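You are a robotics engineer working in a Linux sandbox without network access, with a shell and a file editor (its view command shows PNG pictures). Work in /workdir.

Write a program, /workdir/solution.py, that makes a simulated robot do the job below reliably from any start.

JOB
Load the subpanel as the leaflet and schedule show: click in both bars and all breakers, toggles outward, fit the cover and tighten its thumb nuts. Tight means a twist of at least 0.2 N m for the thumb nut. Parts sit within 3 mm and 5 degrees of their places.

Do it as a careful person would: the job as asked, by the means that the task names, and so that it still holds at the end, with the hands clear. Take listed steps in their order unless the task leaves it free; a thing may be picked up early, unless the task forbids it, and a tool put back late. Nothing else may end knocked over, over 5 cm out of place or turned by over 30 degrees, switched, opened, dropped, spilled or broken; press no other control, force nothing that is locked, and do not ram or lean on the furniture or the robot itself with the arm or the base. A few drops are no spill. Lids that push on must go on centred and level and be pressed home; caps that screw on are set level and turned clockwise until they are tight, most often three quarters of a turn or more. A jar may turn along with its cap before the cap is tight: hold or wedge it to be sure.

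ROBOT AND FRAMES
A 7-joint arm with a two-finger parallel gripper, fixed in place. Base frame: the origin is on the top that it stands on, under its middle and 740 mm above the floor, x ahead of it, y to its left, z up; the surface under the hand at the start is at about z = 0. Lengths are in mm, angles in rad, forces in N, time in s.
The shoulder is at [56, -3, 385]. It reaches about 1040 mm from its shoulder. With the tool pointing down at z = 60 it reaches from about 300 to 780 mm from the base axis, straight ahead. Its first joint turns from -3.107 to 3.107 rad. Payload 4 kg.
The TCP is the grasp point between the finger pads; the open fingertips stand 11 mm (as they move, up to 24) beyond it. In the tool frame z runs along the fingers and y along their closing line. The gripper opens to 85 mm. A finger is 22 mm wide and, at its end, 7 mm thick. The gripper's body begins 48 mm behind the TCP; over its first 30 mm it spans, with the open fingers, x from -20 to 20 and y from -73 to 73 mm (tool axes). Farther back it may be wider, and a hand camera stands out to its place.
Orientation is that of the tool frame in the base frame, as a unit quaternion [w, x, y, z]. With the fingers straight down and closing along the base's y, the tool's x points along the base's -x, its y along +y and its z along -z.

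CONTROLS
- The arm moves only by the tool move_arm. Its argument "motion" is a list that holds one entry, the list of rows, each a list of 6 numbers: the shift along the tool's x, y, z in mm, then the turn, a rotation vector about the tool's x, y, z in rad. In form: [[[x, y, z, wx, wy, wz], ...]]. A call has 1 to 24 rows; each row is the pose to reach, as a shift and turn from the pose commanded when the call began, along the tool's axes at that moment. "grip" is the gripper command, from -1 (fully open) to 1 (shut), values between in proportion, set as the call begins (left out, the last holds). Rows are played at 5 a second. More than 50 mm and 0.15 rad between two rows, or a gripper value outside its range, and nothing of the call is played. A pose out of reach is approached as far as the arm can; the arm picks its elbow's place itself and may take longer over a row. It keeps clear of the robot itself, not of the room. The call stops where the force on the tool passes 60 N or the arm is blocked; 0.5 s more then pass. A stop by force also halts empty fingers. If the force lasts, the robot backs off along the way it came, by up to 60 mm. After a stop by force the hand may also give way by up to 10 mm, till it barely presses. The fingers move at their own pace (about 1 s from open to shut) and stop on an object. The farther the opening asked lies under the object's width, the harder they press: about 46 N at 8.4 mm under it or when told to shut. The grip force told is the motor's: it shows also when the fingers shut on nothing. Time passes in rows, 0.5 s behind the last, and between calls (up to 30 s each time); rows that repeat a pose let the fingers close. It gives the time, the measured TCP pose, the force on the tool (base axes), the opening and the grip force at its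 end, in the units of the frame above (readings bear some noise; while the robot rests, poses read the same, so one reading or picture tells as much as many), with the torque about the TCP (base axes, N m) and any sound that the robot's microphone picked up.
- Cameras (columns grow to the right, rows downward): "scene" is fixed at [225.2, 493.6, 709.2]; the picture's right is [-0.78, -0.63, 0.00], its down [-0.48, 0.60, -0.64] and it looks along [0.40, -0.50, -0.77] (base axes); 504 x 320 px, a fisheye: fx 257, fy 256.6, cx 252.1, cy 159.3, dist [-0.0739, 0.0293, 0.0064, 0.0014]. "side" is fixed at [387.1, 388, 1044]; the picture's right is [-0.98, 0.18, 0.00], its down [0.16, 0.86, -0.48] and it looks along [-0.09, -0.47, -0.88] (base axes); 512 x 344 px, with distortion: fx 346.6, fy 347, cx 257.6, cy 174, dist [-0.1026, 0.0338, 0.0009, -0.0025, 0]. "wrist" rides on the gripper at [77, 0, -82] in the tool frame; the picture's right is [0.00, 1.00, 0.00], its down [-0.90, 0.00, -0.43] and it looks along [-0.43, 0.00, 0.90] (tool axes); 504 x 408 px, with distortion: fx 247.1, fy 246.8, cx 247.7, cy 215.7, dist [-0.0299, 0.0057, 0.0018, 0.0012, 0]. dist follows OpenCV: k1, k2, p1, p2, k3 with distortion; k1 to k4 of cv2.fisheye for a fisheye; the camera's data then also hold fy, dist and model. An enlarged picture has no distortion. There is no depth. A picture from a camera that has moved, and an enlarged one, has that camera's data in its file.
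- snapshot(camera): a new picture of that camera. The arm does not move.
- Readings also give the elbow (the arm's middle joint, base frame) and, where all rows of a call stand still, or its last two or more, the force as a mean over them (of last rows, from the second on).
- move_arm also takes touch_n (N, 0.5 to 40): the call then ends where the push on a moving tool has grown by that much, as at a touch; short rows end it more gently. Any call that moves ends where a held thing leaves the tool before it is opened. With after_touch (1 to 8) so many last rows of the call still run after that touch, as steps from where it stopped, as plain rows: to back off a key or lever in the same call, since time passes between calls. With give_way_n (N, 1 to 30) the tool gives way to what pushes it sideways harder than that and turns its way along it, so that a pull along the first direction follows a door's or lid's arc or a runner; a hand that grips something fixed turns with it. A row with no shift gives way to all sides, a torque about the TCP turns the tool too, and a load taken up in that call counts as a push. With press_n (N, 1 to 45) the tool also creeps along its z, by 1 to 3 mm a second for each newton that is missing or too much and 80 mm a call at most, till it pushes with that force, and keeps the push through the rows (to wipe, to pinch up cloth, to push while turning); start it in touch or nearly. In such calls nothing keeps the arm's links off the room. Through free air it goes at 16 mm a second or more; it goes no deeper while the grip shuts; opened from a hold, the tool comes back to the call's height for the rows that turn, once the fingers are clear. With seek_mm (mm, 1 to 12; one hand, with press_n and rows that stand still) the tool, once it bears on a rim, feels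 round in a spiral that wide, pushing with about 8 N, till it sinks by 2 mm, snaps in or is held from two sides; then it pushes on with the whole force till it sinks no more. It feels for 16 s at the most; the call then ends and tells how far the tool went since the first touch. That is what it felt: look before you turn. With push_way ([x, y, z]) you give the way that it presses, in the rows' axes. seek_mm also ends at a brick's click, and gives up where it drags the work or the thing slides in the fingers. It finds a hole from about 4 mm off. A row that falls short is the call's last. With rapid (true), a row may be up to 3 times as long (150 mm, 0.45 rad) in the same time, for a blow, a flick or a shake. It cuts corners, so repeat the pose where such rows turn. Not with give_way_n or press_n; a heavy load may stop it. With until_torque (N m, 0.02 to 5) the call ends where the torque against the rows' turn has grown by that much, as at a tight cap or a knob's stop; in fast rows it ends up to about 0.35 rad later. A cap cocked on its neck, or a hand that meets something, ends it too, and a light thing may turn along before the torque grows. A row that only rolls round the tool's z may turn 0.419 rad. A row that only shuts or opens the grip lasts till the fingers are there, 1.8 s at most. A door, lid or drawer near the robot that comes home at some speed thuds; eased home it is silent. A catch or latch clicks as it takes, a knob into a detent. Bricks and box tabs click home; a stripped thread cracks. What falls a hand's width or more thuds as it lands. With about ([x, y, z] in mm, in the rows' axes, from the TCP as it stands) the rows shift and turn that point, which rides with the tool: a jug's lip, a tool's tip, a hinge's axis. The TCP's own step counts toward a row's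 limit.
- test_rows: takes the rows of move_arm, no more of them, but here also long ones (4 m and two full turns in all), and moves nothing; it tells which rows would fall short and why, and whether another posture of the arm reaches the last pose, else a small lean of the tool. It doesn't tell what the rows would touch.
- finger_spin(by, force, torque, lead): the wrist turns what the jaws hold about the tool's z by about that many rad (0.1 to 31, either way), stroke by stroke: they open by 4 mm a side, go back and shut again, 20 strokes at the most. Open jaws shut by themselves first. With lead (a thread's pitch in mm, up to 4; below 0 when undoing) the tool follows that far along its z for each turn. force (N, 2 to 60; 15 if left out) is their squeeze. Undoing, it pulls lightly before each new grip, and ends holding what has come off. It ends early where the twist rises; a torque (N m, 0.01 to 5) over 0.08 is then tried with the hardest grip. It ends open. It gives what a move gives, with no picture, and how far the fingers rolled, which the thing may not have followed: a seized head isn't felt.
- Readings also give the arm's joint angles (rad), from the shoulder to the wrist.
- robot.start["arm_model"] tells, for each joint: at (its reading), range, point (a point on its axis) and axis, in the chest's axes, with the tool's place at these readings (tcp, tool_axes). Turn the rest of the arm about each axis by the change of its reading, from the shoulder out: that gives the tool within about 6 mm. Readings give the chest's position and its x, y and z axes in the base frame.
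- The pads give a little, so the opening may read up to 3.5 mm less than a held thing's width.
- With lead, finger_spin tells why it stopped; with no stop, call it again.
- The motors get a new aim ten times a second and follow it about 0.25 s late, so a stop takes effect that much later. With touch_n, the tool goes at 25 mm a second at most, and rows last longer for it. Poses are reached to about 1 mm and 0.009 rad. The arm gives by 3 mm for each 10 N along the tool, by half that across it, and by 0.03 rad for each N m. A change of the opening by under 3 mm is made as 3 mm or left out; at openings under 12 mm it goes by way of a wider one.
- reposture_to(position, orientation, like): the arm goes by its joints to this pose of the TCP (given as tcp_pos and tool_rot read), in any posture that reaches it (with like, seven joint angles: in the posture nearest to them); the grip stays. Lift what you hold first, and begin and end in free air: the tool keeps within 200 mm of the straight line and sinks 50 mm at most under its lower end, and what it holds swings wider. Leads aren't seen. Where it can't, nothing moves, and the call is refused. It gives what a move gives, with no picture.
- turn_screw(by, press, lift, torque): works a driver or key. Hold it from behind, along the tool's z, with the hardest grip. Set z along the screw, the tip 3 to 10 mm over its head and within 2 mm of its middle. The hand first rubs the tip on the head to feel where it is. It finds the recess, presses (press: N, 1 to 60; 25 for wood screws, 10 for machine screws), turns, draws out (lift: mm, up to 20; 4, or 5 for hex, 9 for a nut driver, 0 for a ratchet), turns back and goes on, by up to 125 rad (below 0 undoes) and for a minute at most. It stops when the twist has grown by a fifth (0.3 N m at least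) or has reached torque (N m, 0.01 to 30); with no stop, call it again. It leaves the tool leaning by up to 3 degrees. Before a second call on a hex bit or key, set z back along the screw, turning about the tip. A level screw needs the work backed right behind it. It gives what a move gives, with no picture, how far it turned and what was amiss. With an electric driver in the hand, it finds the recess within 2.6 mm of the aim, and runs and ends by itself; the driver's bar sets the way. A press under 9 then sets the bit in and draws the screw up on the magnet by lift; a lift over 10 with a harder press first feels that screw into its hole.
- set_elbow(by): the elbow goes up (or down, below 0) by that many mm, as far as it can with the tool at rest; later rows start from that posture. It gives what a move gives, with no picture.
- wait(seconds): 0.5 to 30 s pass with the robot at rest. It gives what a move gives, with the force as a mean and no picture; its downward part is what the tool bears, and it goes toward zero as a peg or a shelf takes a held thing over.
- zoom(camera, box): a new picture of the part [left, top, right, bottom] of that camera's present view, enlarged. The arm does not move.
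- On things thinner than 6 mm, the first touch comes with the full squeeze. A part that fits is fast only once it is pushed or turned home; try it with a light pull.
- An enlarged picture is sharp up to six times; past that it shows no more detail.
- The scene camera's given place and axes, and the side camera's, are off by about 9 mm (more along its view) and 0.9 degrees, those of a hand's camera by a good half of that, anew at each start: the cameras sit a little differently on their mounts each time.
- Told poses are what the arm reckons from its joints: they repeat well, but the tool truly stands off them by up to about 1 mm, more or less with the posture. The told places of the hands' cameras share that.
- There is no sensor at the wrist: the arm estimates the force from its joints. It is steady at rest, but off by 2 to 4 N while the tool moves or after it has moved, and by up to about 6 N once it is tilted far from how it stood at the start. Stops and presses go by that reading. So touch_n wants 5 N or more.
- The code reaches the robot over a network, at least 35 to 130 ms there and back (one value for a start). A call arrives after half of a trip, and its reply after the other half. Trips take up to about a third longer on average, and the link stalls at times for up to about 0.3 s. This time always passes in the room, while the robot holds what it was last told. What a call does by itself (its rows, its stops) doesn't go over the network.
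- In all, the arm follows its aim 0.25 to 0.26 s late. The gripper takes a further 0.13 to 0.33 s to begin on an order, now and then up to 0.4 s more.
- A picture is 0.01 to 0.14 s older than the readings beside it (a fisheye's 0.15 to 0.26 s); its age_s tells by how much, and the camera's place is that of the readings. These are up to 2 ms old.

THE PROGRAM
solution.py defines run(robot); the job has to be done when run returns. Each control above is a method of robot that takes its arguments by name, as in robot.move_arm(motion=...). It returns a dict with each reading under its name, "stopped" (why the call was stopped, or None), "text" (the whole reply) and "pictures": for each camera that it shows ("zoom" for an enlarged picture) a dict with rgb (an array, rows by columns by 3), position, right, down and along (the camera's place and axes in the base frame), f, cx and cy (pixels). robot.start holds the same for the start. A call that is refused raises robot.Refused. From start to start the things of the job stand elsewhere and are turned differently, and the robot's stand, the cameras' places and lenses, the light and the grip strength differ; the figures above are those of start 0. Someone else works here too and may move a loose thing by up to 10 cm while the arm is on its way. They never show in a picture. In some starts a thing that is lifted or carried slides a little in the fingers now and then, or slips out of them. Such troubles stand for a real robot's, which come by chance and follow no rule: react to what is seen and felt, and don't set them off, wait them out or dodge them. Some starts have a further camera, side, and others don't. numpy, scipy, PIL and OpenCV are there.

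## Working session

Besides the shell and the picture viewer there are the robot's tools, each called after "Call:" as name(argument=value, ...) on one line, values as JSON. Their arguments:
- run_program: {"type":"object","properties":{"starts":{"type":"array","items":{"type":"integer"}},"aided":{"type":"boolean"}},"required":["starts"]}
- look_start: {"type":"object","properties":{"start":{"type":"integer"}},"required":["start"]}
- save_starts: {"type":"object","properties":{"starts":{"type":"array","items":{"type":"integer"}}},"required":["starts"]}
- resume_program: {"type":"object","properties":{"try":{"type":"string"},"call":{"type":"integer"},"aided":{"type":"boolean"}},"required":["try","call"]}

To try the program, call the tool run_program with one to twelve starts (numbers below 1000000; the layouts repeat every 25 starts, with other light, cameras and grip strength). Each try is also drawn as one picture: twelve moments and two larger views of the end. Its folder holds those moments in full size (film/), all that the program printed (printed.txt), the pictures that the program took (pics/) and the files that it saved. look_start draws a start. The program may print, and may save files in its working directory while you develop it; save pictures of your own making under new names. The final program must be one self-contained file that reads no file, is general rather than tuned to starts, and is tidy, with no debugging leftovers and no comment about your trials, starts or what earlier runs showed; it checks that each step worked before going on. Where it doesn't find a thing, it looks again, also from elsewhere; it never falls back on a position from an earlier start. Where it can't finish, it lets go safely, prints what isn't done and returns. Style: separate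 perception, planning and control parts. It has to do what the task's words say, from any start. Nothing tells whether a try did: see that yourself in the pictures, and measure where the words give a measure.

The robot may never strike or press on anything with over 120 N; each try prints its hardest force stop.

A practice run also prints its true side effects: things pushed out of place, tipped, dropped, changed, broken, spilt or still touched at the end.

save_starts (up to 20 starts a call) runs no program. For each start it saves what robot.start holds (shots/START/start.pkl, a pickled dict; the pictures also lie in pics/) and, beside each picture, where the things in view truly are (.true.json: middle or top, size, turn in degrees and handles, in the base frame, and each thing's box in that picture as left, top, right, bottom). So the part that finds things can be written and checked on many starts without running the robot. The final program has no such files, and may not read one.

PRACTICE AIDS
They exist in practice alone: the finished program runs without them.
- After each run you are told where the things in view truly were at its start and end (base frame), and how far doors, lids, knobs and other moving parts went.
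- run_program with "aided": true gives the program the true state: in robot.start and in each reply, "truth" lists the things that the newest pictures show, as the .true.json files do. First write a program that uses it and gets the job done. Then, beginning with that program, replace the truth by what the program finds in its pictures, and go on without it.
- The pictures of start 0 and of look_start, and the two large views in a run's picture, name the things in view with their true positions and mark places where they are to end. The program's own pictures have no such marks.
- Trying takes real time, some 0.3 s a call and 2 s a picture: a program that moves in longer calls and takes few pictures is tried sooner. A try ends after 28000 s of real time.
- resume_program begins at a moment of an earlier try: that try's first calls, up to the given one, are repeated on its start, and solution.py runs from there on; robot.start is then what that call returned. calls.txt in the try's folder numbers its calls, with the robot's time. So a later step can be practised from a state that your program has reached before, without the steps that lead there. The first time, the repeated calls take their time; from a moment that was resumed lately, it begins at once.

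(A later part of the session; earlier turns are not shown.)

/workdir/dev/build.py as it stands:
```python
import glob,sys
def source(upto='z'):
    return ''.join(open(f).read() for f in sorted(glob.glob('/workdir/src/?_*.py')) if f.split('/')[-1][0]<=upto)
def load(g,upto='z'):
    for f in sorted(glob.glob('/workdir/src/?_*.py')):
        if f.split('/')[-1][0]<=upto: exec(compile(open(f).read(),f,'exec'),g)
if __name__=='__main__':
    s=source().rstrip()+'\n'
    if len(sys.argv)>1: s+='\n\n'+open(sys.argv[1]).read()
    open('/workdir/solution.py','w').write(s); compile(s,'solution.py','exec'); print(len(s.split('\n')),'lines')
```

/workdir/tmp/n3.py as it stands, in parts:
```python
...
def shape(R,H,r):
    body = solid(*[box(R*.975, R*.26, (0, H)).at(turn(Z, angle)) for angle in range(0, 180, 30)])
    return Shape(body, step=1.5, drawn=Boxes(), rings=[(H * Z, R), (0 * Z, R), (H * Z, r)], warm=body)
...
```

```bash
cd /workdir; cat src/g_job.py
```

```text
# ======================================================================================
# Control: looking round
# ======================================================================================

class Scout:
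    """Takes the hand clear of everything from pose to pose, and the camera to what must be seen."""
    TALL = STAND + box(2000, 2000, (0, 325))        # nothing on the worktop is higher
    BEHIND = box(670, (180, 540), (0, 320))         # where the boards stand, in the panel's frame
    LOOKS = [(380, 0, -2.2), (220, 0, -2.2), (300, 36, None), (220, 0, -0.7),       # distance, slant, wrist's roll
             (220, 0, 0.7), (300, -36, None), (220, 0, 2.2), (380, 0, 2.2)]

    def __init__(self, arm):
        self.arm, self.scene, self.part = arm, None, None       # `part` is the one in hand
        self.unseen = Boxes()                                   # room to keep out of for now
        self.failed = []                                        # poses of the tool at which a grip did not work

    def obstacles(self):
        known = self.scene and self.scene.panel is not None
        return self.scene.solids(without=self.part) + self.unseen if known else self.TALL

    def body(self):
        """The hand and what it holds, in the tool frame."""
        body = hand(int(round(self.arm.opening)))
        return body + self.part.model.shape.body.at(inverse(self.arm.held.pose)) if self.arm.held else body

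    def go_to_first(self, goals, obstacles=None, wedged=True):
        """Takes the hand to the first of these poses that it can get to, and tells which that is.
        If it can get to none because it is wedged in, it first works its way out."""
        obstacles = self.obstacles() if obstacles is None else obstacles
        for k, goal in enumerate(goals[:10]):
            if route := plan_route(self.arm.tool, goal, self.body(), obstacles):
                self.arm.follow(route)
                return k
        if wedged and len(goals) and (route := way_out(self.arm.tool, self.body(), obstacles)):
            self.arm.follow(route)
            return self.go_to_first(goals, obstacles, wedged=False)
        raise Setback('the hand cannot get there')

    def go(self, goal, obstacles=None):
        self.go_to_first([goal], obstacles)

    def ready_fingers(self, opening):
        """Opens or narrows the empty fingers; higher up, if here they would brush something."""
        swept = solid(*(fingers(int(each)) for each in np.linspace(self.arm.opening, opening, 4)[1:]))
        tools = np.array([shift(rise * Z) @ self.arm.aim for rise in range(0, 80, 10)])
        clear = swept.gaps(tools, self.obstacles()) > 5
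        if not clear[0]:
            self.go_to_first(tools[clear])
        self.arm.set_fingers(opening)

    def go_to_see(self, points, distance, sides=FROM_ABOVE, without=None):
        self.go_to_first(lookouts(points, sides, distance, self.arm.tool, int(round(self.arm.opening)),
                                  self.obstacles(), self.scene.solids(without=without)))

    def survey(self):
        """Finds the panel, the boards and the parts."""
        arm, views = self.arm, []
        arm.slide(shift(max(0, 395 - arm.tool[2, 3]) * Z) @ arm.tool @ twist(arm.joints[6] / 3 * Z), 45)
        for distance in (480, 580):
            for swing in np.linspace(-105, 93, 7)[::-1 if arm.tool[1, 3] > 0 else 1]:
                self.go(overlook(swing, distance), self.TALL)
                views.append(arm.look())
            self.scene = Scene(table_shade(views))
            if any(self.measure_panel(guess) for guess in self.scene.panel_guesses(views)):
                break
        else:
            raise Setback('the panel is not to be seen')
        for view in views:
            view.remount(arm.mount)
        self.find_boards(views)
        views += self.tour()
        self.scene.find_boards(views)
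        self.scene.search(views, *self.scene.region(), MODELS)

    def find_boards(self, views):
        """Finds the leaflet and the schedule in these pictures, or else in more, taken from their front."""
        panel = self.scene.panel
        self.scene.find_boards(views)
        self.unseen = self.BEHIND.at(panel)
        for x in (-350, 0, 350):
            if len(self.scene.boards) < 2:
                with suppress(Setback):
                    self.go_to_see(apply(panel, [x, 300, 120] + 80 * CUBE), 450, facing(-panel[:3, 1]))
                    views.append(self.arm.look())
                    self.scene.find_boards(views)
        self.unseen = Boxes()

    def measure_panel(self, guess):
        """Tells whether the panel is near the guess. If so, looks at it from near and far and with the hand
        turned every way, which also tells how the camera sits on its mount."""
        arm, sightings = self.arm, []

        def look(pose, distance, obstacles, sides=FROM_ABOVE, roll=None):
            corners = PANEL_HULL.at(pose).corners()
            self.go_to_first(lookouts(corners, sides, distance, arm.tool, int(FULL_OPENING), obstacles, roll=roll),
                             obstacles)
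            view = arm.look(corners, 12 if sightings else 80)
            found = sight_panel(pose, view, 20 if sightings else 80)
            if found.score > 0.45:
                sightings.append((view, inverse(view.pose) @ found.pose))
                arm.mount, pose = calibrate(sightings)
            return pose

        with suppress(Setback):
            guess = look(guess, 470, self.TALL)
        if not sightings:
            return False
        low = STAND + box(2000, 2000, (0, 90)) + self.BEHIND.at(guess)
        for distance, slant, roll in self.LOOKS:
            with suppress(Setback):
                guess = look(guess, distance, low, sides_near(slanted(slant, guess[:3, 0])), roll)
        self.scene.panel = guess
        return True

    def check_panel(self):
        """Looks whether the panel has been shoved."""
        corners = PANEL_HULL.at(self.scene.panel).corners()
        with suppress(Setback):
            self.go_to_see(corners, 420)
            self.scene.track_panel([self.arm.look(corners, 40)], 40)

    def tour(self, sides=FROM_ABOVE):
        """Pictures that between them show the whole worktop from above."""
        unseen, views = self.scene.ground(), []
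        blockers = self.scene.fixtures() + PANEL_HULL.at(self.scene.panel)
        for _ in range(18):
            apart = np.linalg.norm(unseen[:, None] - unseen, axis=2)
            gain = (apart < 170).sum(1) / (np.linalg.norm(unseen - self.arm.tool[:3, 3], axis=1) + 100)
            if not len(unseen):
                break
            apart = apart[gain.argmax()]
            done = apart < 90
            with suppress(Setback):
                self.go_to_see(unseen[apart < 170], 340, sides)
                views.append(self.arm.look())
                done |= covered(views[-1], unseen, blockers)
            unseen = unseen[~done]
        return views

    def inspect(self, part, sides):
        """Looks closely at a part and round it; returns what lies there now, if anything."""
        corners, middle = part.body.corners(), part.middle
        self.go_to_see(corners, 380 if part.model is PLATE else 260, sides, without=part)
        views = [self.arm.look(), self.arm.look(corners, 25)]
        now = self.update(views, middle)
        for side in (1, -1):
            if now in self.scene.loose and not now.certain and now.model in BARS + BREAKERS:
                with suppress(Setback):
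                    self.go_to_see(now.body.corners(), 240, facing(side * now.pose[:3, 2]), without=now)
                    views.append(self.arm.look(now.body.corners()))
                    self.scene.track(views[1:])
        return now if now in self.scene.loose else None

    def update(self, views, spot, reach=130):
        self.scene.track(views)
        self.scene.search(views, spot - reach, spot + reach, MODELS[1:], thorough=True)
        near = [part for part in self.scene.loose if np.linalg.norm((part.middle - spot)[:2]) < 30]
        return max(near, key=lambda part: part.merit, default=None)

    def doubt_neighbours(self, part):
        """Looks from two more sides at whatever seems to lie by a part, and forgets what that doesn't bear out."""
        scene = self.scene
        for other in [each for each in scene.loose if np.linalg.norm(each.middle - part.middle) < 150]:
            if other is not part and other.score < SURE:
                views, corners = [], other.body.corners()
                for way in (scene.panel[:3, 0], -scene.panel[:3, 0]):
                    self.go_to_see(corners, 300, sides_near(slanted(25, way)), without=other)
                    views.append(self.arm.look(corners, 25))
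                if judge(other.model, other.pose, views, scene.solids(without=other), scene.table).score < LIKELY:
                    scene.loose.remove(other)

    def rummage(self, place, spot, needed):
        """Looks from five sides for a part that lies on or against something near a spot; returns it, if any."""
        scene, views, reach = self.scene, [], max(150, 1.3 * place.kind.model.shape.radius)
        space = spot * (X + Y) + 40 * Z + CUBE * [reach, reach, 40]
        scene.loose = [part for part in scene.loose if part.model is not place.kind.model
                       or not part.lodged and part.score > SURE or abs(part.middle - spot)[:2].max() > reach]
        for way in [Z] + [slanted(24, heading(angle)) for angle in range(0, 360, 90)]:
            with suppress(Setback):
                self.go_to_see(space, 220 + reach, sides_near(way))
                views.append(self.arm.look(space, 20))
        if not views:
            return None
        scene.track_panel(views)
        return scene.search_space(views, space.min(0), space.max(0), place, needed)

    def find(self, kind, sides=FROM_ABOVE):
        """A loose part of this kind that a close look has just borne out."""
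        for attempt in range(3):
            passed = []
            while candidates := [part for part in self.scene.candidates(kind, doubtful=attempt > 0)
                                 if all(np.linalg.norm(part.middle - spot) > 20 for spot in passed)]:
                part = min(candidates, key=lambda each: 6 * each.misfits.get(kind, 1) + self.effort(each))
                passed.append(part.middle)
                part = self.inspect(part, sides)
                if part and part.kind is kind and part.sharp:
                    return part
            sides = sides_near(slanted(25, heading(120 * attempt)))
            views = self.tour(sides)
            self.scene.track(views)
            self.scene.search(views, *self.scene.region(), MODELS, thorough=attempt > 0)
        raise Missing(f'no {kind.name} is to be seen')

    def effort(self, part):
        """How hard a part is to take, by the room round it, how well it was seen, and earlier failures."""
        cramped = min(grip_costs(part.pose, part.model.grips, self.scene.solids(without=part)).min(), 5)
        failures = sum(np.linalg.norm(tool[:3, 3] - part.middle) < 50 for tool in self.failed)
        return cramped - 4 * part.score + 2 * failures


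# ======================================================================================
# Control: the job
# ======================================================================================

class Job(Scout):
    ATTEMPTS = 12
    NUDGES = [(0, 0), (0, -0.8), (0, 0.8), (0.8, 0), (-0.8, 0), (1.3, -1.3), (-1.3, -1.3), (1.3, 1.3), (-1.3, 1.3)]

    def __init__(self, arm):
        super().__init__(arm)
        self.view = None        # the last picture of the part in hand
        self.nut = None         # where the nut that was set on last will be once it is tight
        self.turns = 0.0        # how far it has been turned
        self.astray = []        # spots where a part may have fallen, each with the score that a sighting needs

    def complete(self, place):
        self.fill(place)
        self.reseat()
        if place.kind is THUMB_NUT:
            self.screw_down(place)

    def fill(self, place):
        """Brings a part of the right kind to its place and makes it fast, with several attempts."""
        searches, snaps = 0, self.arm.snaps
        for attempt in range(self.ATTEMPTS):
            sides = sides_near(slanted(20, heading(100 * attempt))) if attempt > 1 else FROM_ABOVE
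            try:
                if not self.retrieve(place, snaps):
                    self.bring(self.find(place.kind, sides), place)
                return
            except Missing:
                if searches == 2:
                    raise
                self.astray += [(spot, FAINTLY) for spot in self.scene.hiding_places(place.kind, searches > 0)]
                searches += 1
            except Setback as setback:
                print(f'{place.kind.name}, {place.where}: {setback}; trying again')
                self.recover()
                if attempt % 3 == 2:
                    self.check_panel()
        raise Setback(f'the {place.kind.name} would not go to its place')

    def bring(self, part, place):
        for _ in range(5):
            target, is_place = self.carry(self.pick_up(part, place))
            if is_place:
                return self.install(place, target)
            unsure = self.arm.held.play or not part.certain
            self.set_down(target)
            if unsure:
                part = self.find(place.kind)
        raise Setback('it could not be turned the right way')

    def pick_up(self, part, place):
        """Lifts a part by the grip that best takes it to this place, or just away; returns the plan for that."""
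        transfer = Transfer(self.scene, part, place)
        if not (grips := transfer.grips(part)):
            self.doubt_neighbours(part)
            transfer = Transfer(self.scene, part, place)
        if not (grips := grips or transfer.grips(part)):
            self.drag(part)
            raise Setback('there was no room for the fingers')
        grips.sort(key=lambda grip: sum(max(difference(part.pose @ grip.pose, tool)) < 12 for tool in self.failed))
        self.take(part, grips)
        self.arm.slide(shift(20 * Z) @ self.arm.aim, 10)
        return transfer

    def drag(self, part):
        """Draws a part out of a tight spot, with the shut fingers pressed lightly on its top."""
        arm, options = self.arm, drags(self.scene, part)
        self.ready_fingers(0)
        tool, way = options[self.go_to_first([tool @ shift(-APPROACH * Z) for tool, _ in options])]
        arm.touch(tool @ shift(6 * Z), 6)
        if difference(arm.tool, tool)[0] < 5:
            arm.press(8, along=way)
            part.pose = shift((arm.tool - tool)[:3, 3] * (X + Y)) @ part.pose
        arm.back_off()

    def take(self, part, grips, in_panel=False):
        """Closes the fingers on a part, with the first of these grips that the hand can get to."""
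        arm = self.arm
        self.ready_fingers(grips[0].opening(in_panel))
< truncated lines 295-312 >
...   self.part, arm.held = part, replace(grip, pose=shift(taken[:3, 3] - grip.pose[:3, 3]) @ grip.pose)

    def confirm(self, part):
        """Just where a part lies before the fingers, provided that it lies as was thought."""
        shape, others = part.model.shape, self.scene.solids(without=part)
        views = [self.arm.look(part.body.corners())]
        found = fit(shape, part.pose, views, NEARLY_FLAT, 5, others)
        if found.score < 0.35 or difference(found.pose, part.pose)[0] > 4.5:
            raise Setback('it is no longer where it was')
        rivals = [fit(shape, found.pose @ move, views, NEARLY_FLAT, 5, others) for move in part.model.lookalikes]
        if (best := max([found, *rivals], key=lambda each: each.weight)).weight > 1.15 * found.weight:
            part.pose = best.pose
            raise Setback('it does not lie as was thought')
        return found.pose

    def carry(self, transfer):
        """Takes the part to hover over its next stop; returns that, and whether it is the part's place."""
        for _ in range(4):
            target, is_place = self.hover(transfer)
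            if self.arm.held.play or self.check_hold(target):
                return target, is_place
        raise Setback('it keeps sliding in the fingers')

    def hover(self, transfer):
        targets = transfer.targets(self.arm.held)
        return targets[self.go_to_first([shift((self.part.model.hover if is_place else 25) * Z) @ target
                                         @ self.arm.held.pose for target, is_place in targets])]

    def check_hold(self, target):
        """Measures how the part lies in the fingers, and tells whether it has stayed put; if not, this grip
        no longer serves to fit it. What lies behind it can mislead, so bad news gets a second look."""
        arm = self.arm
        found, slid = self.measure_hold(target)
        if slid or found.score < 0.3:
            self.go_to_first([shift(apply(turn(Z, bearing(target[:3, 0]) + angle), [9, 11, 14])) @ arm.aim
                              for angle in range(0, 360, 90)] + [arm.aim])
            found, slid = self.measure_hold(target)
        if found.score < 0.25:
            raise Setback('it cannot be made out in the fingers')
        arm.held.pose = inverse(found.pose) @ self.view.tool
        arm.held.firm &= not slid
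        return not slid

    def measure_hold(self, target):
        """Fits the part in hand to a picture that also shows where it is to go."""
        arm, part, shape = self.arm, self.part, self.part.model.shape
        poses = (arm.tool @ inverse(arm.held.pose), target)
        self.view = arm.look(np.vstack([shape.body.at(pose).corners() for pose in poses]), 45)
        return fit_in_hand(shape, arm.held, part.pose[2, :3], self.view, self.scene.solids(without=part))

    def set_down(self, target):
        tool = target @ self.arm.held.pose
        self.arm.slide(shift(max(self.arm.tool[2, 3] - tool[2, 3], 3) * Z) @ tool)
        self.arm.touch(shift(-12 * Z) @ tool)
        self.part.pose = target
        self.let_go()

    def let_go(self, in_panel=False):
        self.arm.ease()
        if self.arm.held:
            self.arm.set_fingers(self.arm.held.opening(in_panel))
        self.part = None
        self.arm.back_off()

    def install(self, place, target):
        arm, part, scene = self.arm, self.part, self.scene
        reference = LOADED if part.model in (PLATE, KNOB) else scene.assembly()
        hiding = solid(part.model.shape.body.at(arm.tool @ inverse(arm.held.pose)),
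                       *(each.body for each in scene.fitted if each.model in (PLATE, KNOB)))
        panel = fit(reference, scene.panel, [self.view], ALMOST_FIXED, 2.5, hiding).pose
        seen = panel @ inverse(scene.panel) @ target
        if part.model is PLATE:
            self.seat_cover(seen)
        elif part.model is KNOB:
            self.start_nut(seen)
        else:
            self.click_in(seen, panel)
        scene.count_fitted(part, target)
        scene.move_panel(panel)
        self.let_go(in_panel=True)

    def lower(self, target, clear, home, axes):
        """Lowers the part from `clear` mm above its place, a little aside each time, and feels about unless it
        comes within `home` mm of it. Whenever it ends about that near, yields how many snaps had been heard
        before; gives up once it has slid."""
        arm, seat = self.arm, target @ self.arm.held.pose
        creep = np.zeros(3)     # how far feeling about has shifted it in the fingers

        def height():
            return arm.tool[2, 3] - seat[2, 3]

        for nudge in self.NUDGES:
            aside = axes[:3, :2] @ nudge - creep
            arm.settle(shift(aside + clear * Z) @ seat)
            snaps = arm.snaps
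            arm.touch(shift(aside - 4 * Z) @ seat, step=2.0)
            slid = height() >= home and self.measure_hold(target)[1]
            if height() >= home and not slid:
                arm.press(10, seek_mm=3)
            if height() < home + 1.5 and not slid or arm.snaps > snaps:
                yield snaps
                slid = height() < -3.5
            arm.ease()
            arm.slide(shift((seat[2, 3] + clear - arm.aim[2, 3]) * Z) @ arm.aim)
            if slid:
                break
            found, slid = self.measure_hold(target)
            if found.score > LIKELY and not slid:
                creep = (found.pose - arm.tool @ inverse(arm.held.pose))[:3, 3] * (X + Y)
        arm.slide(shift(self.part.model.hover * Z) @ seat)
        raise Setback('it does not go in')

    def click_in(self, target, panel):
        arm = self.arm
        seat = shift(-3 * panel[:3, 1] * (self.part.model in BREAKERS)) @ target @ arm.held.pose
        arm.slide(shift(self.part.model.hover * Z) @ seat)
        if arm.touch(shift(9 * Z) @ seat, 10, 5.0):
            arm.slide(shift(self.part.model.hover * Z) @ seat)
            raise Setback('something is in its way')
        for snaps in self.lower(target, 7, 3, panel):
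            if self.press_home(snaps):
                return

    def press_home(self, snaps):
        """Presses ever harder until a snap is heard beyond so many; tells whether one was."""
        for force in (32, 45):
            if self.arm.snaps == snaps:
                self.arm.press(force)
        return self.arm.snaps > snaps

    def press_again(self, part, snaps):
        """Does the same for a part that sits in its place and is not in hand."""
        grips = [grip for grip in part.model.grips if grip.firm]
        costs = grip_costs(part.pose, grips, self.scene.solids(without=part), True)[0]
        seat = part.pose
        try:
            self.take(part, [grips[k] for k in np.argsort(costs)], in_panel=True)
            return self.press_home(snaps)
        finally:
            part.pose = seat
            if self.part:
                self.let_go(in_panel=True)

    def reseat(self):
        """Presses the bars and breakers home again, the nearest first, while the sounds say that one is loose."""
        arm, here = self.arm, self.arm.tool[:3, 3]
        clipped = [part for part in self.scene.fitted if part.model in BARS + BREAKERS]
        for part in sorted(clipped, key=lambda each: np.linalg.norm(each.middle - here)):
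            if arm.snaps - arm.pops < len(clipped):
                with suppress(Setback):
                    self.press_again(part, arm.snaps)
        if arm.snaps - arm.pops < len(clipped):
            print('A bar or breaker was heard to come loose, and was not heard to go home again.')
        arm.pops = arm.snaps - len(clipped)

    def seat_cover(self, target):
        for _ in self.lower(target, 22, 2, target):
            return self.arm.press(12)

    def start_nut(self, target):
        """Sets a nut over the stud's tip, down to where the thread begins."""
        next(self.lower(target, 19, 10, target))
        self.nut = shift((self.arm.tool @ inverse(self.arm.held.pose))[:3, 3] * (X + Y) + target[2, 3] * Z)
        self.turns = 0.0

    def screw_down(self, place):
        """Tightens the nut that was just set on. If that fails, looks for it, and sets it on anew if it is gone."""
        for _ in range(4):
            part = self.scene.fitted[-1]
            try:
                return self.tighten(part)
            except Setback as setback:
                print(f'{place.kind.name}, {place.where}: {setback}; trying again')
            self.check_panel()
            self.go_to_see(part.body.corners(), 260, without=part)
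            guess = shift(max(THREAD - self.turns, 0) * Z) @ part.pose
            found = fit(NUT, guess, [self.arm.look(part.body.corners(), 40)], FLAT, 20)
            if found.score > LIKELY:
                self.nut = shift((found.pose - guess + part.pose)[:3, 3])
            else:
                self.scene.fitted.pop()
                self.fill(place)
        raise Setback('the nut cannot be tightened')

    def tighten(self, part):
        """Turns the nut down its thread, stroke by stroke, until it is tight."""
        arm = self.arm
        grip, length = plan_strokes(self.nut, self.scene.solids(without=part))
        self.go(self.nut @ grip.pose @ shift(-APPROACH * Z))
        try:
            while self.turns < THREAD + 6:
                rise = shift(max(THREAD - self.turns, 0) * Z)
                arm.settle(rise @ self.nut @ grip.pose, 0.9)
                arm.set_fingers(0)
                if arm.opening < grip.width - 4:
                    raise Setback('the jaws missed it')
                self.nut = centred(self.nut, grip, arm.tool)
                if self.twist(rise @ self.nut, grip, length, self.turns > THREAD + 0.3):
                    return
                self.nut, self.turns = centred(self.nut, grip, arm.tool), self.turns + length / 360
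                arm.set_fingers(grip.opening())
                arm.play(stroke(rise @ self.nut, grip, length, 0))
            raise Setback('it does not get tight')
        finally:
            arm.set_fingers(grip.opening())
            arm.back_off()

    def twist(self, nut, grip, length, overdue):
        """One clockwise stroke, in single steps wherever the nut resists; tells whether it is tight.
        A tight nut stays behind, and its corners force the jaws apart: that takes about 0.5 N m."""
        arm, angle = self.arm, 0.0
        while angle < length - 8 and (overdue or arm.play(stroke(nut, grip, angle, length), until_torque=0.3)):
            angle = max(angle, (10 - bearing((inverse(nut) @ arm.tool @ inverse(grip.pose))[:3, 0])) % 360 - 10)
            narrowest = arm.opening
            for tool in stroke(nut, grip, angle, min(angle + 60, length)):
                arm.play([tool, tool])
                narrowest = min(narrowest, arm.opening)
                if arm.opening > max(narrowest + 0.6, grip.width + 0.9):
                    return True
                if np.linalg.norm(arm.force[:2]) > 12:      # much more would shove the panel
                    return False
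            angle += 60
        return False

    def recover(self):
        """Gets the hand free after a setback: a part in it is set aside, one that fell is looked for."""
        for attempt in range(4):
            if self.arm.held:
                with suppress(Setback):
                    self.set_aside(attempt)
        if self.arm.held:
            raise Setback('the hand cannot get rid of a part')
        if self.part:
            with suppress(Setback):
                self.look_for_fallen()

    def set_aside(self, attempt):
        """Lays the part in hand flat on the table; at later attempts unmeasured, and at last just as it is held."""
        arm, part = self.arm, self.part
        if attempt:
            arm.touch(shift(40 * Z) @ arm.aim, 20, 5.0)
        if attempt < 2:
            return self.set_down((self.hover if attempt else self.carry)(Transfer(self.scene, part, None))[0])
        self.go_to_first(drop_offs(self.scene, part, arm.held))
        arm.touch(shift(-50 * Z) @ arm.aim)
        part.pose, part.score = arm.tool @ inverse(arm.held.pose), 0.0      # it may topple: any sighting is better
        self.let_go()

    def look_for_fallen(self):
        def count():
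            return sum(part.model is model and part.score > 0.4 for part in self.scene.loose)

        model, spot = self.part.model, self.arm.tool[:3, 3] * (X + Y)
        self.scene.lose(self.part, spot)
        self.astray.append((spot, FAINTLY))
        self.part, before = None, count()
        self.arm.set_fingers(self.arm.opening + 20)
        self.go_to_see(spot + 60 * CUBE * (X + Y) + 10 * Z, 330)
        self.arm.set_fingers(FULL_OPENING)
        self.update([self.arm.look()], spot, 250)
        if count() > before:
            self.astray.pop()
            if PANEL_HULL.at(self.scene.panel).distance(spot[None]).min() == 0:
                self.astray.append((spot, PLAINLY))

    def retrieve(self, place, snaps):
        """Finds the parts that have come to lie on or against something, and lays them flat on the table.
        Tells whether one has fallen right into this place instead, and has snapped home there."""
        while self.astray:
            (spot, needed), middle = self.astray[-1], self.scene.panel[:3, 3]
            part = self.rummage(place, spot, needed)
            if not part and 30 < np.linalg.norm((spot - middle)[:2]) < 300:
                part = self.rummage(place, middle, needed)
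            if part and part.lodged:
                self.astray[-1] = (part.middle, PLAINLY)
                seats = [seat for seat in place.seats(self.scene.panel) if max(difference(part.pose, seat)) < 4.5]
                if seats and part.model in BARS + BREAKERS and self.press_again(part, snaps):
                    self.scene.count_fitted(part, seats[0])
                    self.astray = []
                    return True
                transfer = self.pick_up(part, None)
            self.astray.pop()
            if self.arm.held:
                self.set_down(self.carry(transfer)[0])
        return False

    def stand_clear(self):
        """Lowers onto whatever is below anything that is still in hand, and takes the hand up and away."""
        arm = self.arm
        if arm.held:
            with suppress(Setback):
                arm.touch(shift(-arm.tool[2, 3] * Z) @ arm.tool)
                self.let_go()
        try:
            self.go(overlook(np.clip(bearing(arm.tool[:3, 3] - SHOULDER), -90, 90)))
        except Setback:
            arm.touch(shift(max(200 - arm.tool[2, 3], 0) * Z) @ arm.tool, 15, 5.0)


def run(robot):
    job, todo = Job(Arm(robot)), list(PLACES)
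    try:
        job.survey()
        while todo:
            job.complete(todo[0])
            todo.pop(0)
    except Setback as setback:
        print(f'Stopped: {setback}. Not done:', '; '.join(f'{place.kind.name} ({place.where})' for place in todo))
    with suppress(Setback):
        job.stand_clear()
```

```bash
cd /workdir; cat dev/harness.py; cat dev/tail.py; cat dev/cfg.py; cat dev/d.py
```

```text
CFG = {}
exec(open('/workdir/dev/cfg.py').read())
_run = run
DEV = dict(calls=0, t=0.0, pic=0, depth=0)
def s6(T): return np.r_[T[:3, 3], np.degrees(rotvec(T))].round(1)
def log(*a): LOG.write(f"{DEV['calls']:4d} {DEV['t']:6.0f} " + ' '.join(str(x) for x in a) + '\n')
class Spy:
    def __init__(s, robot): s._r = robot; s.start = robot.start; s.Refused = robot.Refused
    def __getattr__(s, name):
        f = getattr(s._r, name)
        def call(**kw):
            try: r = f(**kw)
            except s.Refused as e: log('REFUSED', name, e); raise
            DEV['calls'] += 1; DEV['t'] = r.get('time', DEV['t'])
            if 'truth' in r: DEV['truth'] = r['truth']
            if 'tcp_pos' in r and name not in ('snapshot', 'zoom'):
                extra = [l[:170] for l in r['text'].split('\n') if not l.startswith(('time', 'tcp_pos', 'tool_rot', 'ft_force', 'torque', 'opening', 'finger_force', 'joint', 'elbow', 'chest', 'mean f', 'stops so far'))]
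                extra = [l.replace('out of reach, approached as far as the arm can:','OOR').replace("the force on the tool changed by as much as was asked; the commanded pose now lies on the row's line, as far along as the tool got", 'touch') for l in extra]
                o = {k: (np.round(v, 2) if k != 'push_way' else '') for k, v in kw.items() if k != 'motion'}
                log('   .', name if name != 'move_arm' else len(kw['motion'][0]), *[f'{k}={v}' for k, v in o.items()], 'p', np.array(r['tcp_pos']), 'F', np.array(r['ft_force']), 'Tz', r['torque'][2], 'op', r['opening'], 'q', np.array(r['joint angles']).round(1), 'el', round(r['elbow'][2]), *extra)
            return r
        return call
def pack(p): return dict(model=MODELS.index(p.model), pose=p.pose, score=p.score, misfits={KINDS.index(k): v for k, v in p.misfits.items()}, grain=p.grain, screws=p.screws)
def unpack(d): return Part(MODELS[d['model']], d['pose'], d['score'], {KINDS[k]: v for k, v in d['misfits'].items()}, d['grain'], d['screws'])
def dump_scene(sc):
    return sc and dict(table=sc.table, panel=sc.panel, boards={(0 if k is LEAFLET else 1): v for k, v in sc.boards.items()}, loose=[pack(p) for p in sc.loose], fitted=[pack(p) for p in sc.fitted])
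def load_scene(d):
    sc = Scene(d['table']); sc.panel = d['panel']; sc.boards = {(LEAFLET, SCHEDULE_BOARD)[k]: v for k, v in d['boards'].items()}
    sc.loose = [unpack(p) for p in d['loose']]; sc.fitted = [unpack(p) for p in d['fitted']]; return sc
def desc(p, sc=None):
    if p is None: return 'None'
    up = 'xyz'[abs(p.pose[2, :3]).argmax()]; up = ('+' if p.pose[2, 'xyz'.index(up)] > 0 else '-') + up
    m = sorted(p.misfits.values())
    return f"<{p.kind.name[:9]} {p.middle.round().astype(int)} {up} s={p.score:.2f} g={p.grain:.1f}" + (f" mis={m[0]:.2f}/{m[1]:.2f}" if len(m) > 1 else f" scr={p.screws:.1f}" if p.model in BARS else '') + '>'
def wrap(cls, name, before=None, after=None):
    f = getattr(cls, name)
    def g(self, *a, **k):
        if before: log(name, before(self, *a, **k))
        t = time.process_time(); r = f(self, *a, **k)
        if after: log(name, '->', after(self, r, *a, **k), f'cpu={time.process_time() - t:.1f}')
        return r
    setattr(cls, name, g)
def install_spies():
    global fit
    view0 = Arm.view
    def view(self, picture):
        v = view0(self, picture); n = DEV['calls']; v.n = n
        d = {k: x for k, x in picture.items() if k != 'rgb'}; job = DEV.get('job')
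        d.update(jpg=cv2.imencode('.jpg', picture['rgb'][:, :, ::-1], [cv2.IMWRITE_JPEG_QUALITY, 96, cv2.IMWRITE_JPEG_SAMPLING_FACTOR, cv2.IMWRITE_JPEG_SAMPLING_FACTOR_444])[1], told=v.told, opening=self.opening, mount=self.mount, truth=DEV.get('truth'),
                 held=self.held and (self.held.pose, self.held.width), scene=job and dump_scene(job.scene), part=job and job.part and pack(job.part), step=DEV.get('step'))
        pickle.dump(d, open(f'v{n:04d}.pkl', 'wb')); log('   pic', 'zoom' if 'dist' not in picture else 'wide'); return v
    Arm.view = view
    fit0 = fit
    def fit(shape, pose, views, ways, reach, blockers=Boxes()):
        r = fit0(shape, pose, views, ways, reach, blockers); who = sys._getframe(1).f_code.co_name
        if who not in ('judge', 'score_part', 'fit_in_hand', 'sight_panel', 'find_boards', 'refit', '<listcomp>', '<genexpr>'): log('   fit', who, f's={r.score:.2f} seen={r.seen:.2f}', s6(inverse(pose) @ r.pose))
        return r
    global fit_in_hand, calibrate, sight_panel
    cal0, sp0 = calibrate, sight_panel
    def calibrate(s):
        r = cal0(s); log('   cal', len(s), s6(r[0]), s6(r[1])); return r
    def sight_panel(g, v, *a):
        r = sp0(g, v, *a); log('   sight', f's={r.score:.2f} seen={r.seen:.2f}', s6(inverse(g) @ r.pose)); return r
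    fih = fit_in_hand
    def fit_in_hand(shape, grip, up, view, blockers):
        r, slid = fih(shape, grip, up, view, blockers); pose = view.tool @ inverse(grip.pose)
        log('   in_hand', f's={r.score:.2f} seen={r.seen:.2f} w={r.weight:.0f}', s6(shift(-shape.middle) @ inverse(pose) @ r.pose @ shift(shape.middle)), 'SLID' * bool(slid)); return r, slid
    def save(self, place):
        k = PLACES.index(place); DEV['step'] = k
        pickle.dump(dict(scene=dump_scene(self.scene), mount=self.arm.mount, offs=self.arm.offsets, lens=self.arm.lens_picture, calls=DEV['calls']), open(f'state{k:02d}.pkl', 'wb'))
        if k >= CFG.get('stop', 99): raise Missing('dev stop')
        return f'===== {k} {place.kind.name} {place.where}'
    wrap(Job, 'fill', save)
    wrap(Scout, 'survey', None, lambda s, r: f'{len(s.scene.boards)} boards\n' + '\n'.join(desc(p) for p in s.scene.loose))
    wrap(Scout, 'measure_panel', None, lambda s, r, *a: (r, s6(s.arm.mount), r and s6(s.scene.panel)))
    wrap(Scout, 'inspect', lambda s, p, *a: desc(p), lambda s, r, *a: desc(r))
    wrap(Scout, 'tour', lambda s, *a: '')
    wrap(Scout, 'check_panel', lambda s: s6(s.scene.panel), lambda s, r: s6(s.scene.panel))
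    wrap(Job, 'press_again', lambda s, p, n: desc(p), lambda s, r, *a: r)
    wrap(Scene, 'track', None, lambda s, r, v: 'gone ' + ' '.join(desc(p) for p in s.vanished[-2:]))
    wrap(Scene, 'search', None, lambda s, r, *a, **k: len(s.loose))
    tilt = lambda T: round(np.degrees(np.arccos(np.clip(-T[2, 2], -1, 1))))
    wrap(Job, 'pick_up', lambda s, p, *a: desc(p), lambda s, r, *a: f'w={s.arm.held.width:.0f} tilt={tilt(s.arm.tool)}')
    wrap(Job, 'carry', None, lambda s, r, *a: f'place={r[1]} tilt={tilt(s.arm.tool)}')
    wrap(Job, 'twist', None, lambda s, r, nut, g, length, od: f'{r} len={length} od={od} z={s.arm.tool[2,3]:.1f}')
    for n in ('drag', 'doubt_neighbours'): wrap(Job, n, lambda s, p: desc(p), lambda s, r, p: (desc(p), len(s.scene.loose)))
    for n in ('set_down', 'install', 'recover'): wrap(Job, n, lambda s, *a: '')
    wrap(Job, 'let_go', lambda s, *a, **k: f'snaps={s.arm.snaps} pops={s.arm.pops}')
    err0 = Setback.__init__
    def err(self, *a):
        if a and a[0] != 'there is no clear route': log('SETBACK', *a)
        else: log('   noroute')
        err0(self, *a)
    Setback.__init__ = err
def run(robot):
    global LOG
    globals()['print'] = lambda *a: (log('PRINT', *a), sys.stdout.write(' '.join(map(str, a))[:CFG.get('cut', 150)] + '\n'))
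    LOG = open('log.txt', 'w', buffering=1); install_spies(); t0 = time.time()
    init0 = Job.__init__
    def init(self, arm): init0(self, arm); DEV['job'] = self; arm.lens_picture = robot.start['pictures']['wrist']
    Job.__init__ = init
    if 'resume' in CFG:
        def when(folder, k): return next(float(l.split()[1]) for l in open(f'/workdir/runs/{folder}/log.txt') if f'fill ===== {k} ' in l)
        folder, k = min(CFG['resume'], key=lambda c: abs(when(*c) - robot.start['time'])); st = pickle.load(open(f'/workdir/runs/{folder}/state{k:02d}.pkl', 'rb')); DEV['calls'] = st['calls']
        robot.start['pictures'] = {'wrist': st['lens']}
        def survey(self): self.scene = load_scene(st['scene']); self.arm.mount = st['mount']; self.arm.snaps = sum(p.model in BARS + BREAKERS for p in self.scene.fitted); self.arm.offsets = np.zeros((0, 7)) if isinstance(st['offs'], list) else st['offs']
        Scout.survey = survey
        fill0 = Job.complete; Job.complete = lambda self, place: fill0(self, place) if PLACES.index(place) >= k else None
    if 'offset' in CFG:
        lower0 = Job.lower; rng = np.random.default_rng(1)
        Job.lower = lambda self, target, *a: lower0(self, shift(CFG['offset'] * (self.part.model is not KNOB) * heading(rng.uniform(0, 360))) @ target, *a)
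    if 'resume' in CFG: globals().update(folder=folder, k=k)
    if 'extra' in CFG: exec(open(CFG['extra']).read(), globals())
    if 'skip' in CFG:
        fill1 = Job.complete; Job.complete = lambda self, place: fill1(self, place) if PLACES.index(place) not in CFG['skip'] else None
    try: _run(Spy(robot))
    except Exception: log(traceback.format_exc()); print('CRASH', traceback.format_exc()[-500:])
    print(f"step {DEV.get('step')} t={DEV['t']:.0f} real={time.time() - t0:.0f}")
# ---------------- development harness ----------------
import sys, time, pickle, os, traceback, glob
np.set_printoptions(precision=2, suppress=True, linewidth=220)
exec(open('/workdir/dev/harness.py').read())
CFG=dict(cut=70)
import sys,pickle,glob,json,time; sys.path.insert(0,'/workdir/dev')
import build; build.load(globals())
from layouts import things as truth_things
np.set_printoptions(precision=2,suppress=True,linewidth=200)
STARTS=sorted(int(d.split('/')[-1]) for d in glob.glob('/workdir/data/*'))
def LV(f,mount=np.eye(4)):
    p=pickle.load(open(f if f.endswith('.pkl') else f+'.pkl','rb')); T=np.eye(4); T[:3,:3]=p['rot'];T[:3,3]=p['tcp']
    v=View(p,frame(p['position'],np.array(p['right']),p['along']),p['opening'],mount); v.read=T; return v
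def views(s,pat,mount=np.eye(4)): return [LV(f,mount) for f in sorted(glob.glob(f'/workdir/data/{s}/{pat}.pkl'))]
def true_pose(s,name):
    t=[t for t in truth_things(s) if t['name']==name][0]; return shift(*t['centre'][:2],0)@turn(Z,t['yaw'])
def canvas(v,k=2,gain=1.0): return np.clip(cv2.resize(v.rgb[:,:,::-1],None,fx=k,fy=k,interpolation=cv2.INTER_CUBIC)*gain,0,255).astype(np.uint8)
def dots(im,v,P,col=(0,255,0),r=0):
    k=im.shape[1]/v.size[0]
    for u,w in np.round((v.project(P)+.5)*k-.5).astype(int):
        if 0<=u<im.shape[1] and 0<=w<im.shape[0]: im[max(w-r,0):w+r+1,max(u-r,0):u+r+1]=col
def draw(im,v,shape,pose,col=(0,255,0),r=0):
    ok=~shape.body.grown(-.15).hide(shape.sharp,apply(inverse(pose),v.eye)); dots(im,v,apply(pose,shape.points[ok]),col,r)
def wire(im,v,B,col=(0,255,255)):
    C=B.corners().reshape(-1,8,3)
    for c in C:
        for i in range(8):
            for b in (1,2,4):
                if not i&b: dots(im,v,np.linspace(c[i],c[i|b],int(np.linalg.norm(c[i]-c[i|b])*2)+2),col)
def mosaic(ims,nc,out='/workdir/tmp/m.png'):
    h=max(i.shape[0] for i in ims);w=max(i.shape[1] for i in ims); ims=[cv2.copyMakeBorder(i,0,h-i.shape[0],0,w-i.shape[1],0) for i in ims]
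    while len(ims)%nc: ims.append(ims[0]*0)
    cv2.imwrite(out,np.vstack([np.hstack(ims[i:i+nc]) for i in range(0,len(ims),nc)]))
def show6(T): return np.r_[T[:3,3],np.degrees(rotvec(T))]
def unpack(d): return d and Part(MODELS[d['model']], d['pose'], d['score'], {KINDS[k]: v for k, v in d['misfits'].items()}, d['grain'], d['screws'])
def load_scene(d):
    if not d: return None
    sc = Scene(d['table']); sc.panel = d['panel']; sc.boards = {(LEAFLET, SCHEDULE_BOARD)[k]: v for k, v in d['boards'].items()}
    sc.loose = [unpack(p) for p in d['loose']]; sc.fitted = [unpack(p) for p in d['fitted']]; return sc
def RD(run): return sorted(glob.glob(f"/workdir/runs/{run}*"),key=len)[0]
def RV(run,n,mount=None):
    p=pickle.load(open(f'{RD(run)}/v{n:04d}.pkl','rb')); p['rgb']=cv2.imdecode(p['jpg'],1)[:,:,::-1].copy()
    v=View(p,p['told'],p['opening'],p['mount'] if mount is None else mount); v.d=p; v.n=n; v.scene=load_scene(p['scene']); v.part=unpack(p['part']); return v
def RVS(run,a=0,b=9999,mount=None): return [RV(run,n,mount) for n in sorted(int(f[-8:-4]) for f in glob.glob(RD(run)+'/v*.pkl')) if a<=n<=b]
def RS(run,k):
    st=pickle.load(open(f'{RD(run)}/state{k:02d}.pkl','rb')); return load_scene(st['scene']),st
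def desc(p):
    if p is None: return 'None'
    up = 'xyz'[abs(p.pose[2, :3]).argmax()]; up = ('+' if p.pose[2, 'xyz'.index(up)] > 0 else '-') + up
    m = sorted(p.misfits.values())
    return f"<{p.kind.name[:9]} {p.middle.round().astype(int)} {up} s={p.score:.2f} g={p.grain:.1f}" + (f" mis={m[0]:.2f}/{m[1]:.2f}" if len(m) > 1 else f" scr={p.screws:.1f}" if p.model in BARS else '') + '>'
def overlay(v,sc,k=2,gain=1.0):
    im=canvas(v,k,gain)
    for p in sc.loose+sc.fitted: draw(im,v,p.model.shape,p.pose,(0,255,0) if p in sc.loose else (255,255,0))
    return im
```

```bash
cd /workdir; awk '$2>200 && $2<480' runs/081_start520/calls.txt | tr '\n' ';' | cut -c1-6000; echo; cat runs/081_start520/pics/018_wrist.json
```

```text
77 218.0 s move_arm;78 221.2 s set_elbow;79 221.2 s snapshot;80 221.3 s zoom;81 232.8 s move_arm;82 235.0 s move_arm;83 235.1 s zoom;84 236.1 s move_arm;85 238.3 s move_arm;86 239.0 s move_arm;87 240.4 s move_arm;88 241.5 s move_arm;89 246.5 s move_arm;90 246.5 s zoom;91 248.7 s move_arm;92 250.8 s move_arm;93 251.6 s move_arm;94 253.3 s move_arm;95 254.8 s move_arm;96 255.6 s move_arm;97 256.8 s move_arm;98 257.9 s move_arm;99 261.0 s move_arm;100 261.1 s snapshot;101 261.1 s zoom;102 270.9 s move_arm;103 270.9 s zoom;104 274.3 s move_arm;105 275.9 s set_elbow;106 279.0 s move_arm;107 279.1 s zoom;108 282.2 s move_arm;109 287.1 s move_arm;110 289.4 s set_elbow;111 289.5 s zoom;112 290.4 s move_arm;113 293.3 s move_arm;114 294.0 s move_arm;115 295.4 s move_arm;116 296.5 s move_arm;117 301.5 s move_arm;118 305.4 s move_arm;119 305.5 s zoom;120 307.3 s move_arm;121 310.1 s move_arm;122 311.2 s move_arm;123 312.5 s move_arm;124 318.2 s move_arm;125 319.3 s set_elbow;126 319.3 s snapshot;127 319.4 s zoom;128 337.7 s move_arm;129 338.5 s move_arm;130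 338.5 s zoom;131 342.3 s move_arm;132 345.7 s move_arm;133 345.7 s zoom;134 354.6 s move_arm;135 354.7 s zoom;136 358.0 s move_arm;137 358.0 s snapshot;138 358.1 s zoom;139 373.1 s move_arm;140 373.2 s snapshot;141 374.9 s move_arm;142 375.0 s snapshot;143 377.0 s move_arm;144 377.1 s snapshot;145 381.9 s move_arm;146 383.5 s set_elbow;147 383.6 s snapshot;148 385.9 s move_arm;149 386.0 s snapshot;150 389.1 s move_arm;151 389.1 s snapshot;152 391.6 s move_arm;153 391.6 s snapshot;154 394.3 s move_arm;155 394.3 s snapshot;156 397.4 s move_arm;157 397.5 s snapshot;158 401.8 s move_arm;159 401.8 s snapshot;160 404.5 s move_arm;161 404.6 s snapshot;162 407.2 s move_arm;163 407.3 s snapshot;164 410.3 s move_arm;165 410.3 s snapshot;166 412.4 s move_arm;167 413.5 s set_elbow;168 413.6 s snapshot;169 417.1 s move_arm;170 417.1 s snapshot;171 419.0 s move_arm;172 419.1 s snapshot;173 422.1 s move_arm;174 422.1 s snapshot;175 424.7 s move_arm;176 424.8 s snapshot;177 438.1 s move_arm;178 438.1 s snapshot;179 438.2 s zoom;180 456.6 s move_arm;181 456.6 s zoom;182 459.2 s move_arm;183 459.2 s zoom;184 461.8 s move_arm;185 461.8 s zoom;186 464.3 s move_arm;187 464.4 s zoom;188 467.4 s move_arm;189 467.4 s zoom;190 470.1 s move_arm;191 470.1 s zoom;192 473.6 s move_arm;193 475.5 s move_arm;194 475.6 s zoom;195 477.6 s move_arm;

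{"position": [32.5, 537.4, 496.3], "right": [0.9987, 0.0511, 0.002], "down": [0.0492, -0.9713, 0.2326], "along": [0.0138, -0.2322, -0.9726], "f": 247.1, "cx": 247.7, "cy": 215.7, "fy": 246.8, "dist": [-0.0299, 0.0057, 0.0018, 0.0012, 0], "model": "radial", "age_s": 0.046}
```

```bash
cd /workdir; ls runs/081_start520/pics/*.png | sed 's/.*\///' | tr '\n' ' ' | cut -c1-2600
```

```text
000_scene.png 000_side.png 000_wrist.png 004_wrist.png 006_wrist.png 009_wrist.png 011_wrist.png 013_wrist.png 016_wrist.png 018_wrist.png 021_zoom.png 024_zoom.png 027_zoom.png 030_zoom.png 033_zoom.png 037_zoom.png 040_zoom.png 044_zoom.png 047_zoom.png 050_wrist.png 052_wrist.png 055_wrist.png 057_wrist.png 059_wrist.png 062_wrist.png 067_wrist.png 070_wrist.png 073_wrist.png 076_wrist.png 078_wrist.png 084_wrist.png 087_wrist.png 091_wrist.png 095_wrist.png 097_wrist.png 1000_wrist.png 1002_wrist.png 1005_wrist.png 1008_wrist.png 1010_wrist.png 1013_wrist.png 1015_wrist.png 1017_wrist.png 101_wrist.png 1020_wrist.png 1022_wrist.png 1025_wrist.png 1027_wrist.png 102_zoom.png 1030_wrist.png 1032_wrist.png 1035_wrist.png 1038_wrist.png 1040_wrist.png 1043_wrist.png 1045_wrist.png 1049_wrist.png 1052_wrist.png 1054_wrist.png 1056_wrist.png 1058_wrist.png 1060_wrist.png 1063_wrist.png 1065_wrist.png 1068_wrist.png 106_zoom.png 1070_wrist.png 1072_wrist.png 1076_wrist.png 1079_wrist.png 1085_wrist.png 1090_wrist.png 1092_wrist.png 1096_wrist.png 1098_wrist.png 1099_zoom.png 1101_zoom.png 1105_wrist.png 1107_wrist.png 1109_wrist.png 1111_wrist.png 1113_wrist.png 1117_wrist.png 1120_wrist.png 1122_wrist.png 1124_wrist.png 1126_wrist.png 1130_wrist.png 1132_wrist.png 1136_wrist.png 1141_wrist.png 1143_wrist.png 1145_wrist.png 1147_wrist.png 1149_wrist.png 114_zoom.png 125_wrist.png 126_zoom.png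 128_zoom.png 133_zoom.png 137_zoom.png 146_zoom.png 154_wrist.png 155_zoom.png 159_zoom.png 162_zoom.png 164_zoom.png 167_wrist.png 168_zoom.png 170_wrist.png 172_wrist.png 175_wrist.png 178_wrist.png 180_wrist.png 182_wrist.png 184_wrist.png 186_wrist.png 189_wrist.png 191_wrist.png 193_wrist.png 195_wrist.png 197_wrist.png 200_wrist.png 202_wrist.png 205_wrist.png 207_wrist.png 209_wrist.png 211_wrist.png 212_zoom.png 215_zoom.png 217_zoom.png 219_zoom.png 221_zoom.png 223_zoom.png 225_zoom.png 228_zoom.png 231_wrist.png 232_zoom.png 236_zoom.png 238_zoom.png 240_zoom.png 242_zoom.png 244_wrist.png 245_zoom.png 248_wrist.png 250_wrist.png 252_wrist.png 254_wrist.png 256_wrist.png 259_wrist.png 261_wrist.png 263_wrist.png 265_wrist.png 268_wrist.png 271_wrist.png 273_wrist.png 275_wrist.png 279_wrist.png 282_wrist.png 285_wrist.png 289_wrist.png 291_wrist.png 294_wrist.png 295_zoom.png 298_wrist.png 299_zoom.png 301_zoom.png 303_wrist.png 305_wrist.png 307_wrist.png 309_wrist.png 311_wrist.png 313_wrist.png 315_wrist.png 318_wrist.png 320_wrist.png 322_wrist.png 324_wrist.png 327_wrist.png 329_wrist.png 331_wrist.png 339_wrist.png 342_wrist.png 347_wrist.png 349_wrist
```

```bash
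cd /workdir; cat > dev/picmos.py <<'E'
import sys,glob,cv2,numpy as np
run,a,b=sys.argv[1],int(sys.argv[2]),int(sys.argv[3]); nc=int(sys.argv[4]) if len(sys.argv)>4 else 4; w=int(sys.argv[5]) if len(sys.argv)>5 else 380
fs=sorted((int(f.split('/')[-1].split('_')[0]),f) for f in glob.glob(f'/workdir/runs/{run}/pics/*.png'))
ims=[]
for n,f in fs:
    if a<=n<=b:
        im=cv2.imread(f); k=min(w/im.shape[1],w*0.81/im.shape[0]); im=cv2.resize(im,None,fx=k,fy=k,interpolation=cv2.INTER_AREA)
        im=cv2.copyMakeBorder(im,0,int(w*.81)+1-im.shape[0],0,w+1-im.shape[1],0); cv2.putText(im,str(n),(3,14),0,.5,(0,255,255),1); ims.append(im)
while len(ims)%nc: ims.append(ims[0]*0)
cv2.imwrite('/workdir/tmp/m.png',np.vstack([np.hstack(ims[i:i+nc]) for i in range(0,len(ims),nc)])); print(len(ims))
E
python dev/picmos.py 081_start520 101 168 4
```

```text
20
```

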